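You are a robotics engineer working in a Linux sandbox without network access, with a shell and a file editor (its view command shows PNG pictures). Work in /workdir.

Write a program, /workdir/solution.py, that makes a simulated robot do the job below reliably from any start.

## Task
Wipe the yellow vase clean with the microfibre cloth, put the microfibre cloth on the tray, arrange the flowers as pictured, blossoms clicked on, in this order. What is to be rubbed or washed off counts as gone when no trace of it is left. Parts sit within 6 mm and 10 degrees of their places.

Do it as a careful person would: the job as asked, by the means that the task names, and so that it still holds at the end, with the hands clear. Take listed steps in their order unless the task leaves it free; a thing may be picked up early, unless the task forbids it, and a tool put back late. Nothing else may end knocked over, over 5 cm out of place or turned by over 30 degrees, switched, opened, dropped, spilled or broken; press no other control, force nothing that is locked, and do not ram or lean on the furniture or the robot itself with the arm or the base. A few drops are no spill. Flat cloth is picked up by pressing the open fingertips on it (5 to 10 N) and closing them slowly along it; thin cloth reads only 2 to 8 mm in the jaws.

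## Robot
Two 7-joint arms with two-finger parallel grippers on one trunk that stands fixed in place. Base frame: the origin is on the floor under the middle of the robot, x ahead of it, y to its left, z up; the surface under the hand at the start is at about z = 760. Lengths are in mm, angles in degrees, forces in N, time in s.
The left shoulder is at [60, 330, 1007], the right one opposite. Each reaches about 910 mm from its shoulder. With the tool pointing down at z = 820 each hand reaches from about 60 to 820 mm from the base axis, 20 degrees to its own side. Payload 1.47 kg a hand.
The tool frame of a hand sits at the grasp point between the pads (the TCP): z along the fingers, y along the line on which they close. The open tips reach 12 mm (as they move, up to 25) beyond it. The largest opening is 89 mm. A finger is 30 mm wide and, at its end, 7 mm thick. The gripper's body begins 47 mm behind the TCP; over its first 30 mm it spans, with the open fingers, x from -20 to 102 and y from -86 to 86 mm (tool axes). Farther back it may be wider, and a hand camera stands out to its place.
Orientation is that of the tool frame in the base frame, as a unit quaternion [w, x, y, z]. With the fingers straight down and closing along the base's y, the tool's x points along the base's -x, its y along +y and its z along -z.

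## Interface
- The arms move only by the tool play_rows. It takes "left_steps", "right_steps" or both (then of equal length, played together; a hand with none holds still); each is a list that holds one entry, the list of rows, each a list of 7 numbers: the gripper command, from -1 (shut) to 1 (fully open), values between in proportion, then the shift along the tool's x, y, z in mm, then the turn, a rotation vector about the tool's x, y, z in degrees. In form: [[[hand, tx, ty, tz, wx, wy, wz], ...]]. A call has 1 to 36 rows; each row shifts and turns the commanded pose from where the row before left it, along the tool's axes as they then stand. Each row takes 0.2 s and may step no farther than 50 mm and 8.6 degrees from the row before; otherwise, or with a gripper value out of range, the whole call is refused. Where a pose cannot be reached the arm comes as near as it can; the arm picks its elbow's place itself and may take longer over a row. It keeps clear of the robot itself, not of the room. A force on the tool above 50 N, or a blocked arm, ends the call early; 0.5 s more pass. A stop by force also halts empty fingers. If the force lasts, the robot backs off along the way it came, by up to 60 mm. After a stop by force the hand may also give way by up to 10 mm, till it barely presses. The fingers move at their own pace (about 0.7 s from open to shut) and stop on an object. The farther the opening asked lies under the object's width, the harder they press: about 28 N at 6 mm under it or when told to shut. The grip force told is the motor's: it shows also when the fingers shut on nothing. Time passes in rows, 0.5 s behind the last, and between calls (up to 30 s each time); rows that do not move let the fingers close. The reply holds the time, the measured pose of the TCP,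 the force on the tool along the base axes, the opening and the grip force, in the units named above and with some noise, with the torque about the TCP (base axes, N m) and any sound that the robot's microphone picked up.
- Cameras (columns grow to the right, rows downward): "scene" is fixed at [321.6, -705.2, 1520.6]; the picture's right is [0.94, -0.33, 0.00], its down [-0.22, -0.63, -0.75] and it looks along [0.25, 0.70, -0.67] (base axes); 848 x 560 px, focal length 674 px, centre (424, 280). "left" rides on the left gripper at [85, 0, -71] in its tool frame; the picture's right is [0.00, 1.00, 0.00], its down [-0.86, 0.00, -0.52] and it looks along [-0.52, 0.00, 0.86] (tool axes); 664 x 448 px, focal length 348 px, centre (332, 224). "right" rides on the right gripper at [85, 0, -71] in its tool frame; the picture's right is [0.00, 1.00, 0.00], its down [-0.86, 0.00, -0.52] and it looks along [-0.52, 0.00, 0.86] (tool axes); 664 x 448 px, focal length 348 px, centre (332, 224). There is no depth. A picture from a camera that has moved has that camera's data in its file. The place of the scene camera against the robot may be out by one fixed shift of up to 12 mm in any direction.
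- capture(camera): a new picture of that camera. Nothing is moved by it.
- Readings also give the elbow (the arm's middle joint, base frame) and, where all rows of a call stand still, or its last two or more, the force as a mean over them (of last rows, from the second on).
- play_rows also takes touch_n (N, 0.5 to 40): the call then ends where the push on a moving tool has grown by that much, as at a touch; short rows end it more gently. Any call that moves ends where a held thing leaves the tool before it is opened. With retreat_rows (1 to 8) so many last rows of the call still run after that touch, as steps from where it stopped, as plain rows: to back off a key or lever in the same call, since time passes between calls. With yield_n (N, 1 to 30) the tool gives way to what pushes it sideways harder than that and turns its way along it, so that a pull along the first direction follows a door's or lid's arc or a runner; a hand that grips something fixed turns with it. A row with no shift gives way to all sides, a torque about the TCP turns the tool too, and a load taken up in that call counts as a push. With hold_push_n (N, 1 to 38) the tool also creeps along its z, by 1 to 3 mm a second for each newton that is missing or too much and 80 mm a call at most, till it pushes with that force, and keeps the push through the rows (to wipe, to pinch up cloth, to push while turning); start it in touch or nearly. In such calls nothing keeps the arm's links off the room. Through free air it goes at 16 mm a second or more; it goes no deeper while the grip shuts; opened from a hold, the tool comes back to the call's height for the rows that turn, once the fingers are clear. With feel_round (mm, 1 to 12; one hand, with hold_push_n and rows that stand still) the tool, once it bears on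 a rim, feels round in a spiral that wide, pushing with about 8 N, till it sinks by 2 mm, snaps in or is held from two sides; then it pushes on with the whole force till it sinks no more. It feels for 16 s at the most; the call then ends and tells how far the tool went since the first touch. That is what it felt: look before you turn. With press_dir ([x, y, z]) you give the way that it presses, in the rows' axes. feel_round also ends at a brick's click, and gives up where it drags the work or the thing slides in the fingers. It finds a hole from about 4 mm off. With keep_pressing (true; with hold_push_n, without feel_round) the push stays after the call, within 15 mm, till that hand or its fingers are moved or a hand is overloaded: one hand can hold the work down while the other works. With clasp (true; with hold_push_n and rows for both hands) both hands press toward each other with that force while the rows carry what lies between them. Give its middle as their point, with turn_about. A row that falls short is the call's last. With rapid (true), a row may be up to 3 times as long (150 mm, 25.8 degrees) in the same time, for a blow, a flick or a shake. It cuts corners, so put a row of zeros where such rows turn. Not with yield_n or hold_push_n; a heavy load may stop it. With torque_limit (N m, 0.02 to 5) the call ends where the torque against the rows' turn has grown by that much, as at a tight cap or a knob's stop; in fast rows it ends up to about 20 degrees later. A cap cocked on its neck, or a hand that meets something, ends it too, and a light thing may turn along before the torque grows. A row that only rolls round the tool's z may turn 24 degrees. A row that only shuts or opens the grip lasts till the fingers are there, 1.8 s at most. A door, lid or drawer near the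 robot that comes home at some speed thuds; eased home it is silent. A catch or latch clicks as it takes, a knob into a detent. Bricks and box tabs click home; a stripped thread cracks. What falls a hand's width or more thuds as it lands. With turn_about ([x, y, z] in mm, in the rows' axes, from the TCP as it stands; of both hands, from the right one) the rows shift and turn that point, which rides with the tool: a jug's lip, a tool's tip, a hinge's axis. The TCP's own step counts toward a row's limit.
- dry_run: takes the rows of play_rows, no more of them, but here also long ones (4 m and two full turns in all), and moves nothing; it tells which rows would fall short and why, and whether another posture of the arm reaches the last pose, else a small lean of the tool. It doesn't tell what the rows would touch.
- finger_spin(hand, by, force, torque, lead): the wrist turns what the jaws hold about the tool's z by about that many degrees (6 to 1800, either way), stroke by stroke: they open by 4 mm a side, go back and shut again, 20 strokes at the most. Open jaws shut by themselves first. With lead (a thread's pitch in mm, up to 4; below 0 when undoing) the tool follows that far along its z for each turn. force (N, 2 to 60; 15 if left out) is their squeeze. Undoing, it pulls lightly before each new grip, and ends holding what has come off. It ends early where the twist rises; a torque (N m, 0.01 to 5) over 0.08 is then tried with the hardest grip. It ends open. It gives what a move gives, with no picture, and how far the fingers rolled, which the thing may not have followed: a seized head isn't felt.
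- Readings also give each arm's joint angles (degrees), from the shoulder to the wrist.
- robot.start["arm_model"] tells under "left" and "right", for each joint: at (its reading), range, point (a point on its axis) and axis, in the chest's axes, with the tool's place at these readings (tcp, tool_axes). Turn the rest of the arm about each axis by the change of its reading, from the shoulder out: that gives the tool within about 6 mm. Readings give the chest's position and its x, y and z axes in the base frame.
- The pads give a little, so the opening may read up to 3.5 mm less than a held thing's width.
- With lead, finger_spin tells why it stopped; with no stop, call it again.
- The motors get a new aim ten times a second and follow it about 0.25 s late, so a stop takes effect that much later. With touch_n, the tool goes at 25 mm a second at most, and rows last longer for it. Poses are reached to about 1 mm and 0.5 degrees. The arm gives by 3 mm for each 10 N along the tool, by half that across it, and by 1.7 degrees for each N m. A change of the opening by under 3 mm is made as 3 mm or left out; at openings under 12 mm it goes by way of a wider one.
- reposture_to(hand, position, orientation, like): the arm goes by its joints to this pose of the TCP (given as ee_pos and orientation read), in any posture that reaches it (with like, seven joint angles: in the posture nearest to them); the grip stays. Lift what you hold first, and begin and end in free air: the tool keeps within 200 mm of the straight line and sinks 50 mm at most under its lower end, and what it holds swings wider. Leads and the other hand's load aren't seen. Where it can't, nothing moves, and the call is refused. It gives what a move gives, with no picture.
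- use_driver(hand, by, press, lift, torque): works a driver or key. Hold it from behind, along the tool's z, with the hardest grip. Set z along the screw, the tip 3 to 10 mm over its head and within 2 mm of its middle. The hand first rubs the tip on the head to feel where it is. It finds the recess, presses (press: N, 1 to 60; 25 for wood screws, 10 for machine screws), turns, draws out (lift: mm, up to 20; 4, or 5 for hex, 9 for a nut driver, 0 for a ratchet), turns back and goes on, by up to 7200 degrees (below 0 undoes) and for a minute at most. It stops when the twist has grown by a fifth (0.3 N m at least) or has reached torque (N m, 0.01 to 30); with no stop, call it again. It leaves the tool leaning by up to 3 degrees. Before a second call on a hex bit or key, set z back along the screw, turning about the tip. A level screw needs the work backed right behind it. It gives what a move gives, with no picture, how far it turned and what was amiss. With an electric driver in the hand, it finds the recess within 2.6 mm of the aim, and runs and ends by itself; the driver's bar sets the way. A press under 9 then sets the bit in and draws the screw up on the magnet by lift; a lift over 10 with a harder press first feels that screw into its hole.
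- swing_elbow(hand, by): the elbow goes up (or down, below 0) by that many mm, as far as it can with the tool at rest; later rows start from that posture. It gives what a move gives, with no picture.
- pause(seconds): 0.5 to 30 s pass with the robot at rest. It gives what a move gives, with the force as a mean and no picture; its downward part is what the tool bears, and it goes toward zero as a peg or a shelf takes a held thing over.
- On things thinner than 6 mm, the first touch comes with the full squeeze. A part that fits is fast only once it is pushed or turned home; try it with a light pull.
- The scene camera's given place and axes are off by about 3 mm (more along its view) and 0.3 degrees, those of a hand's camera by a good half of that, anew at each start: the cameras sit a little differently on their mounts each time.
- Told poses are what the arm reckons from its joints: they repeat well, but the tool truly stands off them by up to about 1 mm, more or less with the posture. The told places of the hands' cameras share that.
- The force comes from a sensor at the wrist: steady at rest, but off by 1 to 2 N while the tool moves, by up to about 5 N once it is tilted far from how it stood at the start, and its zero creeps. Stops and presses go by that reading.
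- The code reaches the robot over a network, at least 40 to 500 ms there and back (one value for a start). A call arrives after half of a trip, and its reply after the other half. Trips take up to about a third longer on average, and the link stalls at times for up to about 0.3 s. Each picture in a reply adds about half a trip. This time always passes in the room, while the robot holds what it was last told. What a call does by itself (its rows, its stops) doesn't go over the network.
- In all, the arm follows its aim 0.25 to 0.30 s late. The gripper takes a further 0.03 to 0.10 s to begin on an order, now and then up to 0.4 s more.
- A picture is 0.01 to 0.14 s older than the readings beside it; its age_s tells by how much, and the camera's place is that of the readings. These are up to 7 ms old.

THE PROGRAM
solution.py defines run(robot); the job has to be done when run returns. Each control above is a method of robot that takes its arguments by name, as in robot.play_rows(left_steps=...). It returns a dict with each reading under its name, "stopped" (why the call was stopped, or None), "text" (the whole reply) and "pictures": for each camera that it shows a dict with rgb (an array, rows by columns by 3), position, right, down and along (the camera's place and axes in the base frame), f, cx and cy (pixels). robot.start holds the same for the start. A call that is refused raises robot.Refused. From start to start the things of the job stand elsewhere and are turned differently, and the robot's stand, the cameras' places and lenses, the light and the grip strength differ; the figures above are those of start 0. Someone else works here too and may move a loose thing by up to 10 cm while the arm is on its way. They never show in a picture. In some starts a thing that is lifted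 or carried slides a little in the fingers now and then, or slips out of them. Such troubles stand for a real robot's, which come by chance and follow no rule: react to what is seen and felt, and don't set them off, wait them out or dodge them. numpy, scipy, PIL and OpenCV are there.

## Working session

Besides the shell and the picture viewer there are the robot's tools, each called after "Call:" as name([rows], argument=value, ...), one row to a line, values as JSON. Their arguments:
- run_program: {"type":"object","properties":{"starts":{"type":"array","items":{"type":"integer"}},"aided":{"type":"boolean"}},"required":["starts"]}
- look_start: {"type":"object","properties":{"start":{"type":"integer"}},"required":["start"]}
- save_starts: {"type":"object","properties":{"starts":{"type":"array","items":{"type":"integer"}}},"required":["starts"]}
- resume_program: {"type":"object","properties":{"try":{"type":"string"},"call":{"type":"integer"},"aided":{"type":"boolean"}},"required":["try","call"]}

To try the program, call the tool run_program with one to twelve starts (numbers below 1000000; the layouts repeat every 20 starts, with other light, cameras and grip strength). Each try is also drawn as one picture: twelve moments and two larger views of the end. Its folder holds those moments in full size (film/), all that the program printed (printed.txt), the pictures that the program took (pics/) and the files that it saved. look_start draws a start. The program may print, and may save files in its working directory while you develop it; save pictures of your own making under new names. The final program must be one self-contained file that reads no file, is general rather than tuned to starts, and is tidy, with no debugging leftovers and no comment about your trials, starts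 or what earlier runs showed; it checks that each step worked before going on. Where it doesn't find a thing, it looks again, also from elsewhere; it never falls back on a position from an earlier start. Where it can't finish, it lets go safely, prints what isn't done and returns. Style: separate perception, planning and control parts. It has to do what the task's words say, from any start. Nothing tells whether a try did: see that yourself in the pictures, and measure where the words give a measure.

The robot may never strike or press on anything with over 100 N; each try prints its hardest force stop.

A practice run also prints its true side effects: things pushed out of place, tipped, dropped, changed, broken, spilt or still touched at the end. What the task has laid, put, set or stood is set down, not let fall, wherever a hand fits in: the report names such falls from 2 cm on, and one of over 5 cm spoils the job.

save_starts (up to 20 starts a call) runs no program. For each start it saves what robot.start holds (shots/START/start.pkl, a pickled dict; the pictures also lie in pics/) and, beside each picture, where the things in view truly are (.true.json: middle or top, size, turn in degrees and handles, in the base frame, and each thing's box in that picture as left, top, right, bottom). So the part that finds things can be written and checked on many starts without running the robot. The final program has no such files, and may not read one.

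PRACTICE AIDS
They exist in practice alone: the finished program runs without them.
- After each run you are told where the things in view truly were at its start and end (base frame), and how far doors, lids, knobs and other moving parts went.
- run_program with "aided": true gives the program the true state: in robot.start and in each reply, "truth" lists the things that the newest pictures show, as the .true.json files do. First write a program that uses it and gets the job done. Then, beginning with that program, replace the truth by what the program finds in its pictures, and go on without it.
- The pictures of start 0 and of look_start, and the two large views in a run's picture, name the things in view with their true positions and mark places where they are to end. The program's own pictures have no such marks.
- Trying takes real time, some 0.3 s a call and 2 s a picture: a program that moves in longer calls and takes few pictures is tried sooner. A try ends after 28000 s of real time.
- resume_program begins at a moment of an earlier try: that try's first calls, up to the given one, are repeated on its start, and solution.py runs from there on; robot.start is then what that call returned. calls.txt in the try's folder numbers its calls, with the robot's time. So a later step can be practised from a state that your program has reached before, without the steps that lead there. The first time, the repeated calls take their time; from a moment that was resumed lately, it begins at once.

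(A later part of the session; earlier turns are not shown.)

View /workdir/v/g0.jpg

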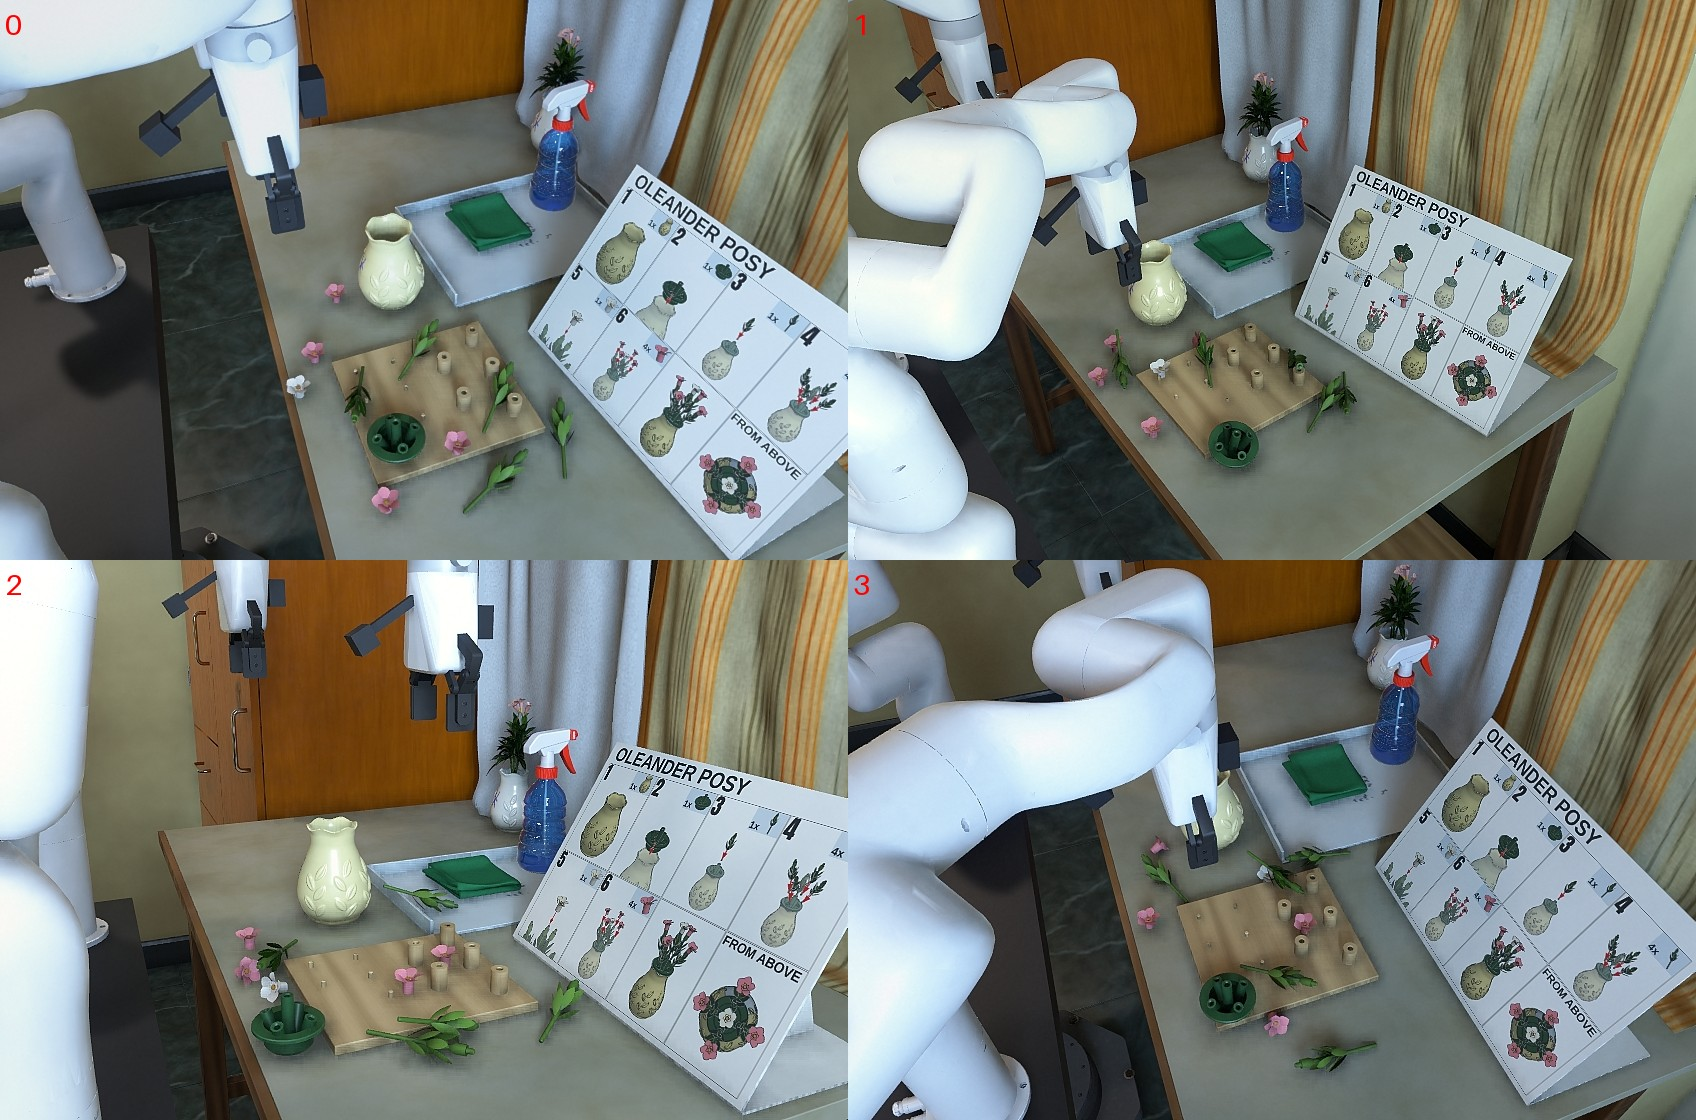

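View /workdir/v/g1.jpg

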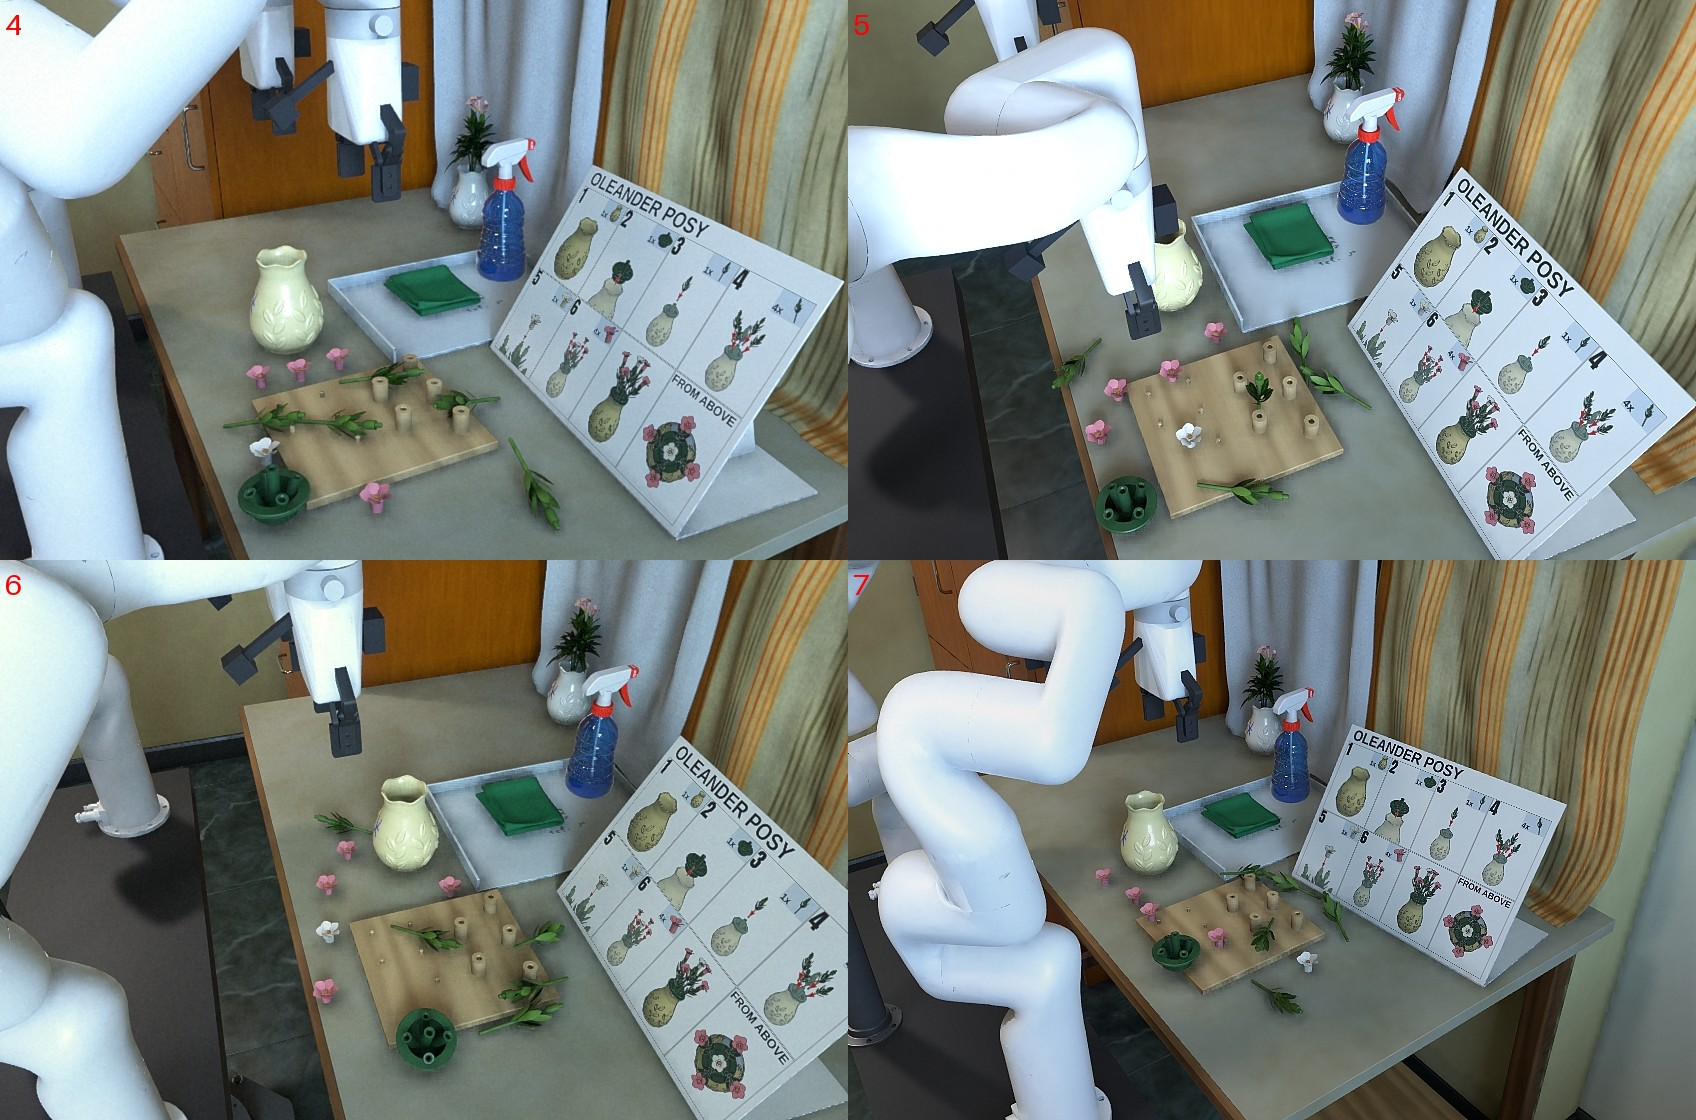

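View /workdir/v/g2.jpg

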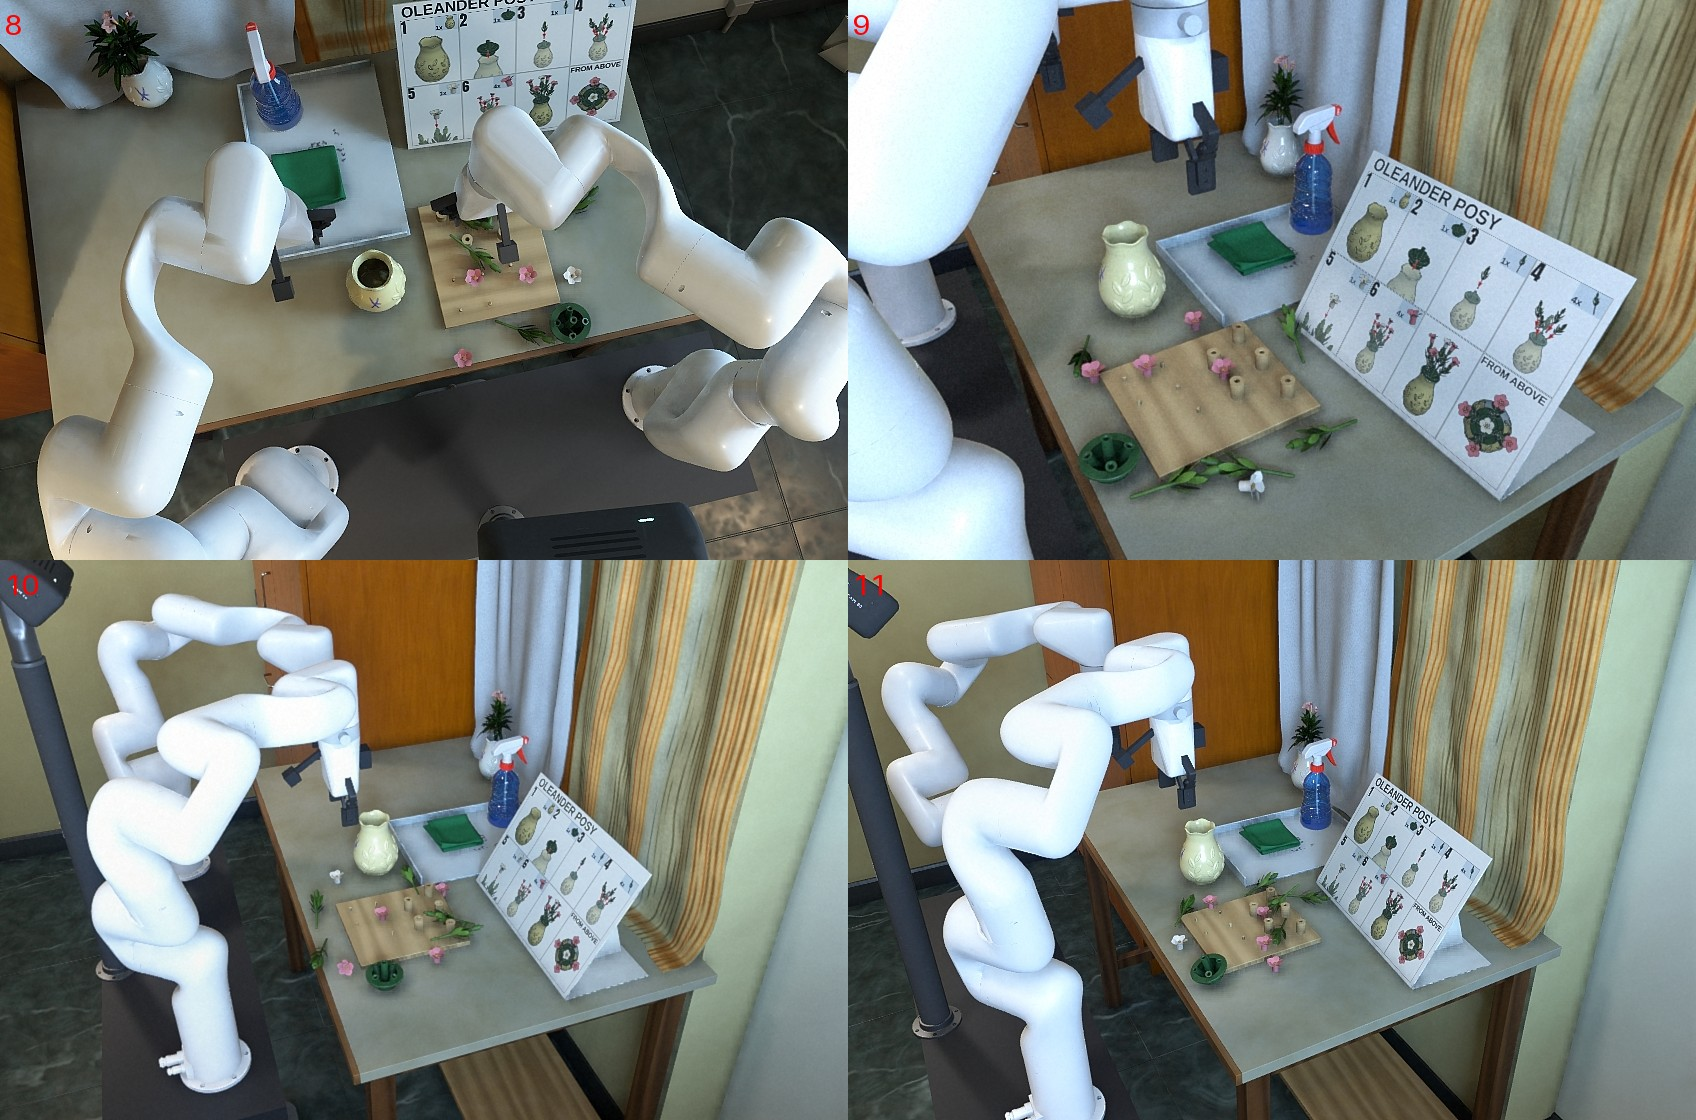

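View /workdir/v/g3.jpg

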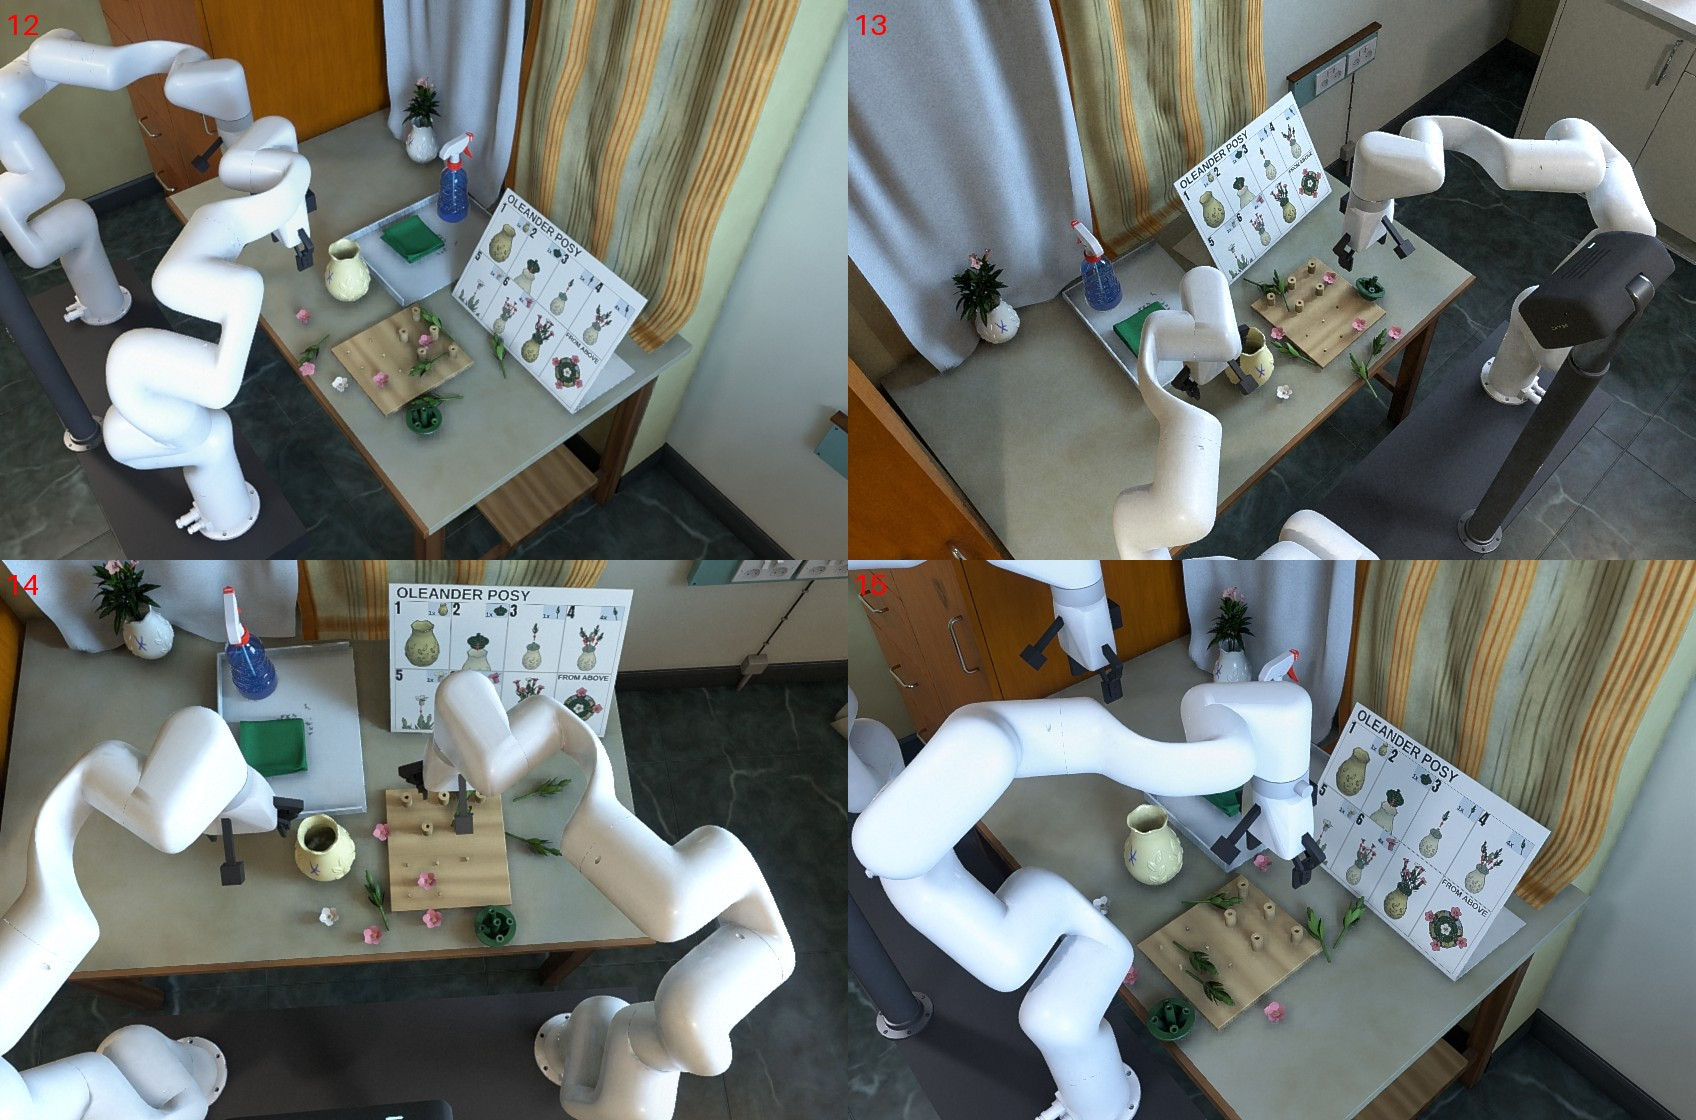

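View /workdir/v/g4.jpg

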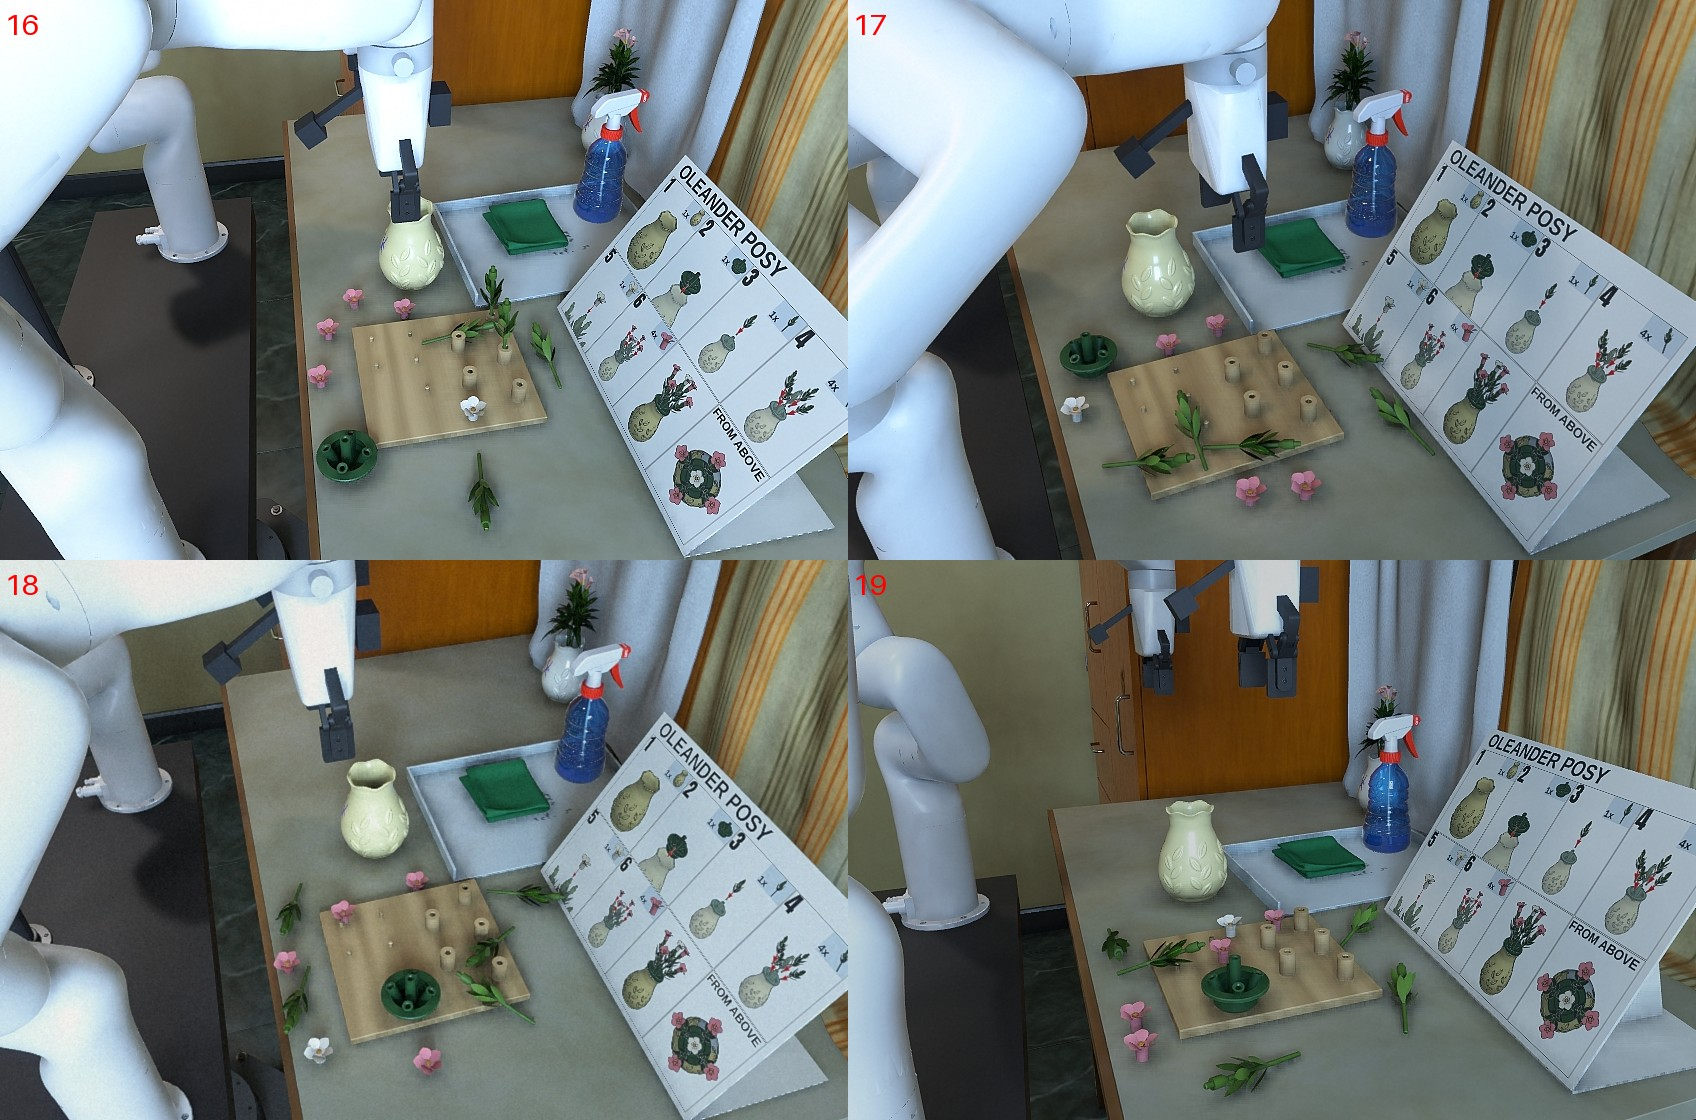

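```bash
mkdir -p /workdir/dev && cd /workdir/dev && cat > base0.py <<'EOF'
import math, time, pickle
import numpy as np
import cv2
from scipy.spatial.transform import Rotation as Rot

def unit(v):
    v=np.asarray(v,float); return v/np.linalg.norm(v)
def q2R(q): return Rot.from_quat([q[1],q[2],q[3],q[0]]).as_matrix()
def R2q(R):
    x,y,z,w=Rot.from_matrix(R).as_quat(); return [w,x,y,z]
def rv(axis,deg): return Rot.from_rotvec(unit(axis)*math.radians(deg)).as_matrix()
DOWN=np.array([[-1.,0,0],[0,1,0],[0,0,-1]])
def tool(yaw=0,pitch=0,roll=0):
    # pitch>0: fingers lean forward (away from the camera side)
    return rv([0,0,1],yaw)@rv([0,1,0],-pitch)@DOWN@rv([0,0,1],roll)
CAMP=np.array([85.,0,-71]); CAMA=unit([-0.5183,0,0.8552])
class Arm:
    def __init__(s,robot,side):
        s.r=robot; s.side=side; s.g=1.0; s.upd(robot.start); s.sync()
    def upd(s,rep):
        s.rep=rep
        if s.side+'_ee_pos' in rep:
            s.p=np.array(rep[s.side+'_ee_pos'],float); s.R=q2R(rep[s.side+'_orientation'])
    def sync(s): s.cp=s.p.copy(); s.cR=s.R.copy()
    def rows(s,p,R,g=None,step=40,ang=8,p0=None,R0=None):
        p0=s.p if p0 is None else p0; R0=s.R if R0 is None else R0
        g=s.g if g is None else g
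        w=Rot.from_matrix(R0.T@R).as_rotvec()
        n=max(1,math.ceil(np.linalg.norm(p-p0)/step),math.ceil(np.degrees(np.linalg.norm(w))/ang))
        out=[]
        for i in range(n):
            Ri=R0@Rot.from_rotvec(w*i/n).as_matrix()
            out.append([g,*(Ri.T@(p-p0)/n),*np.degrees(w/n)])
        return [[float(x) for x in r] for r in out]
    def play(s,rows,**kw):
        for i in range(0,len(rows),36):
            t=time.time()
            rep=s.r.play_rows(**{s.side+'_steps':[rows[i:i+36]]},**kw); s.upd(rep)
            s.g=rows[i:i+36][-1][0]
            if rep['stopped']: print('  stopped',rep['stopped']); break
        return rep
    def go(s,p,R=None,g=None,step=40,ang=8,**kw):
        R=s.R if R is None else R
        p=np.asarray(p,float)
        rep=s.play(s.rows(p,R,g,step,ang),**kw)
        e=np.linalg.norm(s.p-p); ea=np.degrees(Rot.from_matrix(s.R.T@R).magnitude())
        print(s.side,'go',np.round(p,1),'err %.1f %.1f'%(e,ea),'F',rep[s.side+'_wrist_force'],'w',rep[s.side+'_grip_width'],'t',rep['time_s'],'q',rep.get(s.side+'_joint angles'))
        return rep
    def grip(s,g,n=1):
        rep=s.play([[g,0,0,0,0,0,0]]*n); print(s.side,'grip',g,rep[s.side+'_grip_width'],rep[s.side+'_gripper_force']); return rep
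    def viewpose(s,target,R,dist,up=0):
        # camera axis (raised by 'up' degrees) through the target
        d=rv([0,1,0],up)@CAMA
        return np.asarray(target,float)-R@(CAMP+d*dist)
PICS=[]
def shot(robot,cam,tag=''):
    rep=robot.capture(camera=cam)
    p=dict(rep['pictures'][cam]); p['tag']=tag; p['truth']=rep.get('truth'); p['cam']=cam
    p['read']={k:v for k,v in rep.items() if k not in('pictures','text','truth')}
    PICS.append(p); pickle.dump(p,open('shot%03d.pkl'%(len(PICS)-1),'wb'))
    return p
def things(robot,name): 
    tr=robot.start['truth']
    tr=tr['things'] if isinstance(tr,dict) else tr
    return [t for t in tr if t['name']==name]
EOF
cat > e1.py <<'EOF'
def run(robot):
    print(robot.start['truth'])
    r=Arm(robot,'right'); l=Arm(robot,'left')
    t=time.time()
    rep=l.go([300,400,1100],tool(0)); print(time.time()-t, rep.keys(), list(rep['pictures'])); print(rep['text'])
    t=time.time()
    rep=robot.capture(camera='right'); print(time.time()-t, rep.keys()); print(rep['text'])
    # sprig from above
    R=tool(0,-31)
    for tgt,d in [((562,-294,771),260),((562,-294,771),150),((458,-207,810),150),((422,-277,775),135),((560,-136,780),260)]:
        p=r.viewpose(tgt,R,d,0); r.go(p,R); shot(robot,'right')
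    R=tool(0,10)
    r.go([400,-200,950],R)
    for tgt,d in [((458,-207,810),150),((422,-277,775),150)]:
        p=r.viewpose(tgt,R,d,10); r.go(p,R); shot(robot,'right')
    r.go([400,-250,1050],tool(0))
    for R,tgt,d in [(tool(0,0),(500,91,860),230),(tool(0,-31),(543,91,904),160)]:
        p=l.viewpose(tgt,R,d,12); p[2]=max(p[2],940); l.go(p+[0,0,60],R); l.go(p,R); shot(robot,'left')
    R=tool(0,-10)
    l.go(l.viewpose((769,206,775),R,260,10),R); shot(robot,'left')
    t=time.time()
    print(robot.dry_run(left_steps=[[[1,0,0,-400,0,0,0],[1,-300,0,0,0,0,0]]])['text'],time.time()-t)
EOF
cat base0.py e1.py > ../solution.py
```

```text
(no output)
```

Call:
run_program(starts=[0], aided=true)

```text
start 0: the program ran to its end; ended at 37 s after 27 calls; force stops 0; side effects: none; picture: runs/002_start0/film.png
truly, at the start (base frame, mm): microfibre cloth middle [769.0, 206.0, 775.0], its own corners [[709.0, 265.0, 768.0], [707.0, 256.0, 774.0], [699.0, 253.0, 780.0], [715.0, 266.0, 785.0]], 27% lying open; yellow vase middle [543.0, 91.0, 832.0], turned -90.0 degrees; tray top [807.0, 175.0, 765.0], turned -86.0 degrees; stem holder middle [458.0, -207.0, 800.0], turned -88.0 degrees; sprig middle [434.0, -112.0, 785.0], turned -21.0 degrees; sprig middle [613.0, -181.0, 785.0], turned 136.0 degrees; sprig middle [674.0, -263.0, 772.0], turned -21.0 degrees; sprig middle [562.0, -294.0, 771.0], turned 105.0 degrees; sprig middle [538.0, -60.0, 785.0], turned 130.0 degrees; white blossom middle [358.0, -66.0, 771.0], turned -10.0 degrees; pink blossom middle [454.0, 112.0, 771.0], turned 100.0 degrees; pink blossom middle [422.0, -277.0, 771.0], turned 89.0 degrees; pink blossom middle [391.0, -9.0, 771.0], turned -115.0 degrees; pink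 blossom middle [529.0, -237.0, 783.0], turned -179.0 degrees; flower stand middle [536.0, -136.0, 780.0], turned -88.0 degrees
truly, at the end (base frame, mm): microfibre cloth middle [769.0, 206.0, 775.0], its own corners [[709.0, 265.0, 768.0], [707.0, 256.0, 774.0], [699.0, 253.0, 780.0], [715.0, 266.0, 785.0]], 27% lying open; yellow vase middle [543.0, 91.0, 832.0], turned -90.0 degrees; tray top [807.0, 175.0, 765.0], turned -86.0 degrees; stem holder middle [598.0, -78.0, 807.0], turned -75.0 degrees; sprig middle [434.0, -112.0, 785.0], turned -21.0 degrees; sprig middle [613.0, -181.0, 785.0], turned 136.0 degrees; sprig middle [674.0, -263.0, 772.0], turned -21.0 degrees; sprig middle [562.0, -294.0, 771.0], turned 105.0 degrees; sprig middle [538.0, -60.0, 785.0], turned 130.0 degrees; white blossom middle [358.0, -66.0, 771.0], turned -10.0 degrees; pink blossom middle [454.0, 112.0, 771.0], turned 100.0 degrees; pink blossom middle [422.0, -277.0, 771.0], turned 89.0 degrees; pink blossom middle [391.0, -9.0, 771.0], turned -115.0 degrees; pink blossom middle [529.0, -237.0, 783.0], turned -179.0 degrees; flower stand middle [536.0, -136.0, 780.0], turned -88.0 degrees; tray middle [807.0, 175.0, 772.0], turned -86.0 degrees
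55.9]
left_elbow: [-69.2, 524.9, 1192.1]
right_ee_pos: [368.4, -132.6, 1147.7]
right_orientation: [-0.001, 0.001, 1.0, -0.001]
right_wrist_force: [-0.1, 0.1, 0.2]
right_moment: [-0.03, -0.02, 0.0]
right_grip_width: 88.8
right_gripper_force: 0.0
right_joint angles: [58.2, -20.9, -19.4, 106.6, -6.8, 93.3, -140.3]
right_elbow: [43.9, -389.1, 1298.1]
left joints allow a turn about the tool's z of: [80.0, -360.0]
chest position: [-0.0, -0.0, 1007.1]
chest axes: [[1.0, 0.0, -0.0001], [0.0, 1.0, 0.0001], [0.0001, -0.0001, 1.0]]
1.6017727851867676 dict_keys(['stopped', 'text', 'taken', 'truth', 'pictures'])
taken
right go [ 597.3 -294.   926.4] err 0.7 0.2 F [-0.3, -0.2, -0.5] w 88.8 t 6.1 q [0.5, 47.0, 4.9, 54.5, -1.2, 109.6, -175.2]
right go [ 597.7 -294.   816.4] err 0.9 0.3 F [-0.2, 0.1, -0.2] w 88.8 t 8.2 q [-0.3, 50.4, 5.7, 66.7, -2.0, 93.8, -175.2]
right go [ 493.7 -207.   855.4] err 1.0 0.3 F [-0.7, 0.1, 0.6] w 88.8 t 10.6 q [3.5, 28.5, 10.7, 97.3, 2.3, 84.6, -166.5]
right go [ 457.8 -277.   805.4] err 1.2 0.4 F [-0.6, 0.3, 1.9] w 88.8 t 12.6 q [-2.0, 25.0, 8.4, 111.7, 0.2, 74.6, -173.5]
right go [ 595.3 -136.   935.4] err 2.2 0.3 F [-0.1, 0.1, 0.7] w 88.8 t 15.5 q [13.9, 63.7, 9.8, 24.0, 1.6, 121.9, -159.1]
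right go [ 400. -200.  950.] err 0.4 0.4 F [-0.3, 0.2, -0.1] w 88.8 t 18.4 q [9.1, -27.0, 13.1, 147.5, 2.8, 49.8, -160.3]
right go [ 476.3 -207.   883.1] err 0.8 0.2 F [0.2, 0.0, 0.4] w 88.8 t 19.9 q [5.4, -5.8, 12.1, 141.0, -3.1, 35.3, -160.0]
right go [ 440.3 -277.   848.1] err 0.9 0.2 F [-0.2, 0.0, 0.3] w 88.8 t 21.9 q [2.8, -10.4, 5.7, 153.5, -0.8, 26.8, -170.7]
right go [ 400. -250. 1050.] err 0.9 0.6 F [-0.4, 0.4, 0.2] w 88.8 t 24.5 q [5.3, -25.8, 6.6, 127.9, 2.6, 77.5, -169.5]
left go [ 509.3   91.  1066.2] err 1.5 0.2 F [0.0, 0.0, 0.1] w 88.8 t 28.1 q [70.9, 8.2, -46.8, 93.6, 6.0, 80.9, -156.6]
left go [ 509.3   91.  1006.2] err 0.5 0.6 F [-0.1, -0.3, 0.2] w 88.8 t 29.4 q [70.0, 8.7, -45.1, 102.9, 6.9, 71.2, -156.7]
left go [ 612.   91. 1016.] err 27.5 8.2 F [0.6, 0.1, -0.2] w 88.8 t 32.0 q [26.7, 58.2, -33.0, 21.4, 35.6, 125.1, -162.0]
left go [612.  91. 956.] err 61.5 8.2 F [0.0, 0.0, 0.2] w 88.8 t 33.9 q [26.8, 58.1, -32.5, 21.9, 35.0, 124.7, -162.1]
left go [789.8 206.  945.4] err 241.6 12.7 F [0.0, -0.1, 0.1] w 88.8 t 35.7 q [27.2, 56.8, -30.9, 24.5, 33.0, 123.4, -162.6]
left hand would fall short: row 1, 2 (row 1: the arm is stretched; short by 399.0 mm and 0.0 degrees; no clear posture reaches the last pose from here) 0.9406013488769531
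```

```bash
cd /workdir; ls -R runs/002_start0 | head -80; cat runs/002_start0/calls.txt; head -c 5000 runs/002_start0/printed.txt | tail -c 2800
```

```text
runs/002_start0:
calls.txt
film
film.png
pics
printed.txt
shot000.pkl
shot001.pkl
shot002.pkl
shot003.pkl
shot004.pkl
shot005.pkl
shot006.pkl
shot007.pkl
shot008.pkl
shot009.pkl
solution.py

runs/002_start0/film:
00_0s.png
01_6s.png
02_6s.png
03_13s.png
04_18s.png
05_18s.png
06_24s.png
07_24s.png
08_30s.png
09_36s.png
10_36s.png
11_37s.png

runs/002_start0/pics:
000_left.json
000_left.png
000_right.json
000_right.png
000_scene.json
000_scene.png
002_right.json
002_right.png
005_right.json
005_right.png
007_right.json
007_right.png
009_right.json
009_right.png
012_right.json
012_right.png
014_right.json
014_right.png
018_right.json
018_right.png
020_right.json
020_right.png
025_left.json
025_left.png
029_left.json
029_left.png
032_left.json
032_left.png
1 2.7 s play_rows
2 3.1 s capture
3 6.1 s play_rows
4 6.5 s capture
5 8.2 s play_rows
6 8.6 s capture
7 10.6 s play_rows
8 10.9 s capture
9 12.6 s play_rows
10 12.9 s capture
11 15.5 s play_rows
12 15.8 s capture
13 18.4 s play_rows
14 19.9 s play_rows
15 20.3 s capture
16 21.9 s play_rows
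17 22.2 s capture
18 24.5 s play_rows
19 28.1 s play_rows
20 29.4 s play_rows
21 29.7 s capture
22 32.0 s play_rows
23 33.9 s play_rows
24 34.1 s capture
25 35.7 s play_rows
26 36.1 s capture
27 36.7 s dry_run
'foot_top_z': [760.0, 800.0]}]
left go [ 300.  400. 1100.] err 1.1 0.2 F [0.1, -0.3, -0.4] w 88.8 t 2.7 q [49.7, -60.1, -32.0, 128.6, -28.6, 105.3, -155.9]
3.6746129989624023 dict_keys(['stopped', 'text', 'time_s', 'left_ee_pos', 'left_orientation', 'left_wrist_force', 'left_moment', 'left_grip_width', 'left_gripper_force', 'left_joint angles', 'left_elbow', 'right_ee_pos', 'right_orientation', 'right_wrist_force', 'right_moment', 'right_grip_width', 'right_gripper_force', 'right_joint angles', 'right_elbow', "left joints allow a turn about the tool's z of", 'chest position', 'chest axes', 'truth', 'pictures']) []
time_s: 2.7
left_ee_pos: [300.8, 399.6, 1100.7]
left_orientation: [0.001, 0.001, 1.0, 0.001]
left_wrist_force: [0.1, -0.3, -0.4]
left_moment: [0.02, 0.01, -0.01]
left_grip_width: 88.8
left_gripper_force: 0.1
left_joint angles: [49.7, -60.1, -32.0, 128.6, -28.6, 105.3, -155.9]
left_elbow: [-69.2, 524.9, 1192.1]
right_ee_pos: [368.4, -132.6, 1147.7]
right_orientation: [-0.001, 0.001, 1.0, -0.001]
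right_wrist_force: [-0.1, 0.1, 0.2]
right_moment: [-0.03, -0.02, 0.0]
right_grip_width: 88.8
right_gripper_force: 0.0
right_joint angles: [58.2, -20.9, -19.4, 106.6, -6.8, 93.3, -140.3]
right_elbow: [43.9, -389.1, 1298.1]
left joints allow a turn about the tool's z of: [80.0, -360.0]
chest position: [-0.0, -0.0, 1007.1]
chest axes: [[1.0, 0.0, -0.0001], [0.0, 1.0, 0.0001], [0.0001, -0.0001, 1.0]]
1.6017727851867676 dict_keys(['stopped', 'text', 'taken', 'truth', 'pictures'])
taken
right go [ 597.3 -294.   926.4] err 0.7 0.2 F [-0.3, -0.2, -0.5] w 88.8 t 6.1 q [0.5, 47.0, 4.9, 54.5, -1.2, 109.6, -175.2]
right go [ 597.7 -294.   816.4] err 0.9 0.3 F [-0.2, 0.1, -0.2] w 88.8 t 8.2 q [-0.3, 50.4, 5.7, 66.7, -2.0, 93.8, -175.2]
right go [ 493.7 -207.   855.4] err 1.0 0.3 F [-0.7, 0.1, 0.6] w 88.8 t 10.6 q [3.5, 28.5, 10.7, 97.3, 2.3, 84.6, -166.5]
right go [ 457.8 -277.   805.4] err 1.2 0.4 F [-0.6, 0.3, 1.9] w 88.8 t 12.6 q [-2.0, 25.0, 8.4, 111.7, 0.2, 74.6, -173.5]
right go [ 595.3 -136.   935.4] err 2.2 0.3 F [-0.1, 0.1, 0.7] w 88.8 t 15.5 q [13.9, 63.7, 9.8, 24.0, 1.6, 121.9, -159.1]
right go [ 400. -200.  950.] err 0.4 0.4 F [-0.3, 0.2, -0.1] w 88.8 t 18.4 q [9.1, -27.0, 13.1, 147.5, 2.8, 49.8, -160.3]
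right go [ 476.3 -207.   883.1] err 0.8 0.2 F [0.2, 0.0, 0.4] w 88.8 t 19.9 q [5.4, -5.8, 12.1, 141.0, -3.1, 35.3, -160.0]
right go [ 440.3 -277.   848.1] err 0.9 0.2 F [-0.2, 0.0, 0.3] w 88.8 t 21.9 q [2.8, -10.4, 5.7, 153.5, -0.8, 26.8, -170.7]
right go [ 400. -250. 1050.] err 0.9 0.6 F [-0.4, 0.4, 0.2] w 88.8 t 24.5 q [5.3, -25.8, 6.6, 127.9, 2.6, 77.5, -169.5]
left go [ 509.3   91.  1066.2] err 1.5 0.2 F [0.0, 0.0, 0.1] w 88.8 t 28.1 q [70.9, 8.2, -46.8, 93.6, 6.0, 80.9, -156.6]
left go [ 509.3   91.  1006.2] err 0.5 0.6 F [-0.1, -0.3, 0.2] w 88.8
```

View /workdir/runs/002_start0/film.png

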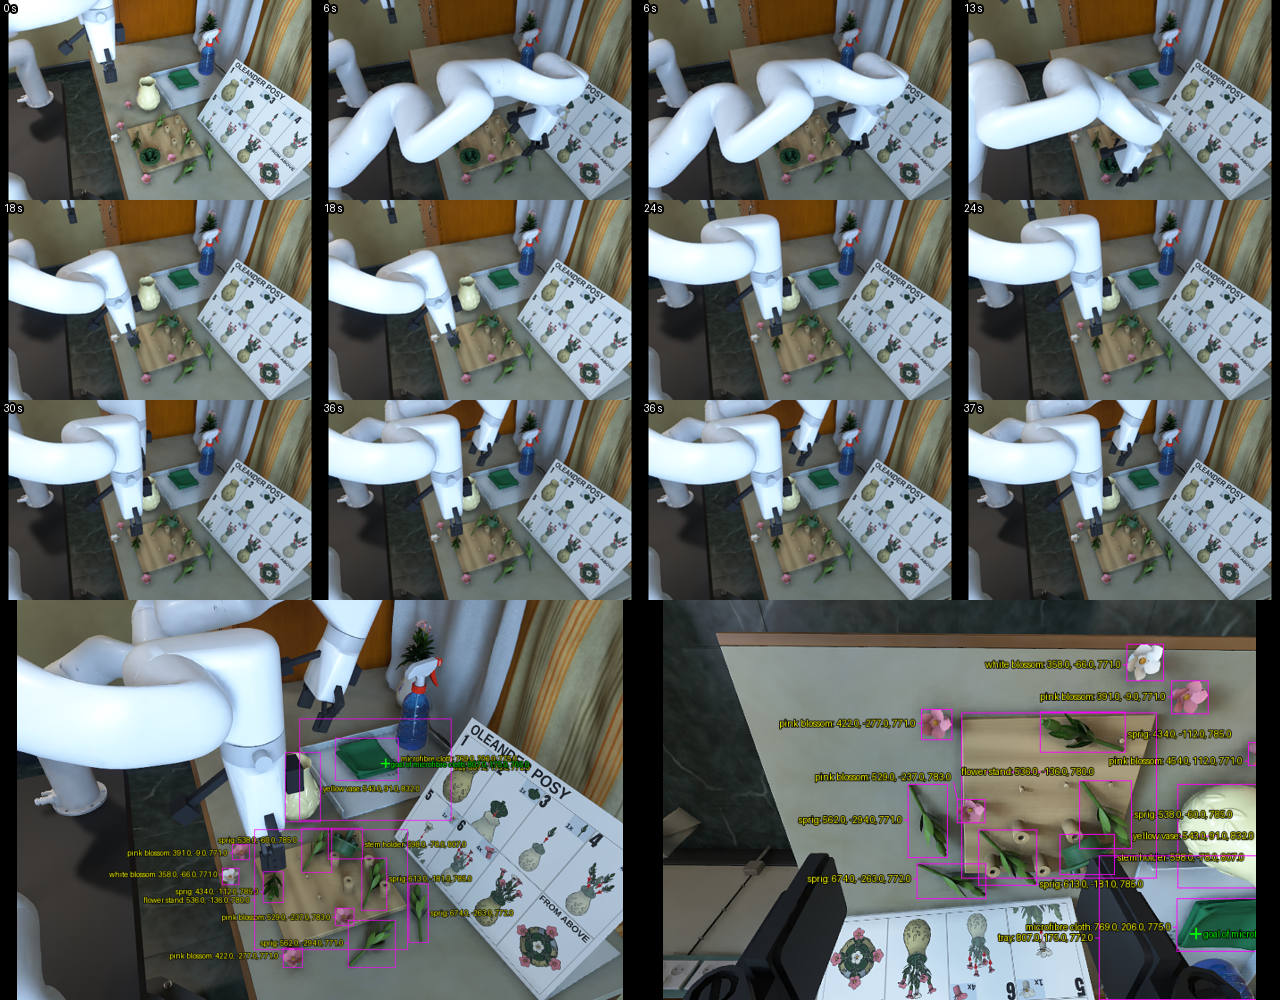

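```bash
cd /workdir; cat > dev/mont.py <<'EOF'
import sys,glob,pickle,numpy as np,cv2
def mont(ims,out,cols=2,scale=1.0,labels=None):
    h=max(i.shape[0] for i in ims); w=max(i.shape[1] for i in ims)
    rows=(len(ims)+cols-1)//cols
    W=np.zeros((rows*h,cols*w,3),np.uint8)
    for k,i in enumerate(ims):
        i=np.ascontiguousarray(i).copy()
        cv2.putText(i,str(labels[k] if labels else k),(4,18),0,0.6,(255,255,0),2)
        W[(k//cols)*h:(k//cols)*h+i.shape[0],(k%cols)*w:(k%cols)*w+i.shape[1]]=i
    if scale!=1: W=cv2.resize(W,None,fx=scale,fy=scale,interpolation=cv2.INTER_CUBIC if scale>1 else cv2.INTER_AREA)
    cv2.imwrite(out,W[...,::-1])
if __name__=='__main__':
    d=sys.argv[1]; ids=[int(x) for x in sys.argv[2].split(',')]
    cols=int(sys.argv[3]) if len(sys.argv)>3 else 2
    sc=float(sys.argv[4]) if len(sys.argv)>4 else 1
    mont([pickle.load(open(f'{d}/shot{i:03d}.pkl','rb'))['rgb'] for i in ids],'/workdir/v/m.png',cols,sc,ids)
EOF
python3 dev/mont.py runs/002_start0 1,2,3,4,6,7 2 1.2; head -c 2300 runs/002_start0/printed.txt
```

```text
[{'name': 'microfibre cloth', 'centre': [769.0, 206.0, 775.0], 'corners': [[829.0, 148.0, 768.0], [823.0, 271.0, 777.0], [699.0, 253.0, 780.0], [716.0, 139.0, 785.0]], 'top_z': 791.0, 'own_corners': [[709.0, 265.0, 768.0], [707.0, 256.0, 774.0], [699.0, 253.0, 780.0], [715.0, 266.0, 785.0]], 'lies_open': 0.27}, {'name': 'yellow vase', 'centre': [543.0, 91.0, 832.0], 'size': [106.0, 103.0, 144.0], 'yaw': -90.0, 'tilt': 0, 'foot_top_z': [760.0, 904.0]}, {'name': 'tray', 'top': [807.0, 175.0, 765.0], 'size': [262.0, 355.0], 'yaw': -86.0}, {'name': 'stem holder', 'centre': [458.0, -207.0, 800.0], 'size': [76.0, 76.0, 56.0], 'yaw': -88.0, 'tilt': 0, 'foot_top_z': [772.0, 828.0]}, {'name': 'sprig', 'centre': [434.0, -112.0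, 785.0], 'size': [37.0, 36.0, 118.0], 'yaw': -21.0, 'tilt': 79, 'foot_top_z': [755.0, 815.0]}, {'name': 'sprig', 'centre': [613.0, -181.0, 785.0], 'size': [37.0, 36.0, 118.0], 'yaw': 136.0, 'tilt': 79, 'foot_top_z': [755.0, 815.0]}, {'name': 'sprig', 'centre': [674.0, -263.0, 772.0], 'size': [37.0, 36.0, 118.0], 'yaw': -21.0, 'tilt': 81, 'foot_top_z': [740.0, 804.0]}, {'name': 'sprig', 'centre': [562.0, -294.0, 771.0], 'size': [37.0, 36.0, 118.0], 'yaw': 105.0, 'tilt': 81, 'foot_top_z': [736.0, 805.0]}, {'name': 'sprig', 'centre': [538.0, -60.0, 785.0], 'size': [37.0, 36.0, 118.0], 'yaw': 130.0, 'tilt': 79, 'foot_top_z': [755.0, 815.0]}, {'name': 'white blossom', 'centre': [358.0, -66.0, 771.0], 'size': [32.0, 33.0, 23.0], 'yaw': -10.0, 'tilt': 0, 'foot_top_z': [760.0, 783.0]}, {'name': 'pink blossom', 'centre': [454.0, 112.0, 771.0], 'size': [32.0, 33.0, 23.0], 'yaw': 100.0, 'tilt': 0, 'foot_top_z': [760.0, 783.0]}, {'name': 'pink blossom', 'centre': [422.0, -277.0, 771.0], 'size': [32.0, 33.0, 23.0], 'yaw': 89.0, 'tilt': 0, 'foot_top_z': [760.0, 783.0]}, {'name': 'pink blossom', 'centre': [391.0, -9.0, 771.0], 'size': [32.0, 33.0, 23.0], 'yaw': -115.0, 'tilt': 0, 'foot_top_z': [760.0, 783.0]}, {'name': 'pink blossom', 'centre': [529.0, -237.0, 783.0], 'size': [32.0, 33.0, 23.0], 'yaw': -179.0, 'tilt': 0, 'foot_top_z': [772.0, 795.0]}, {'name': 'flower stand', 'centre': [536.0, -136.0, 780.0], 'size': [220.0, 240.0, 40.0], 'yaw': -88.0, 'tilt': 0, 'foot_top_z': [760.0, 800.0]}]
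left go [ 300.  400. 1100.] err 1.1 0.2 F [0.1, -0.3, -0.4] w 88.8 t 
```

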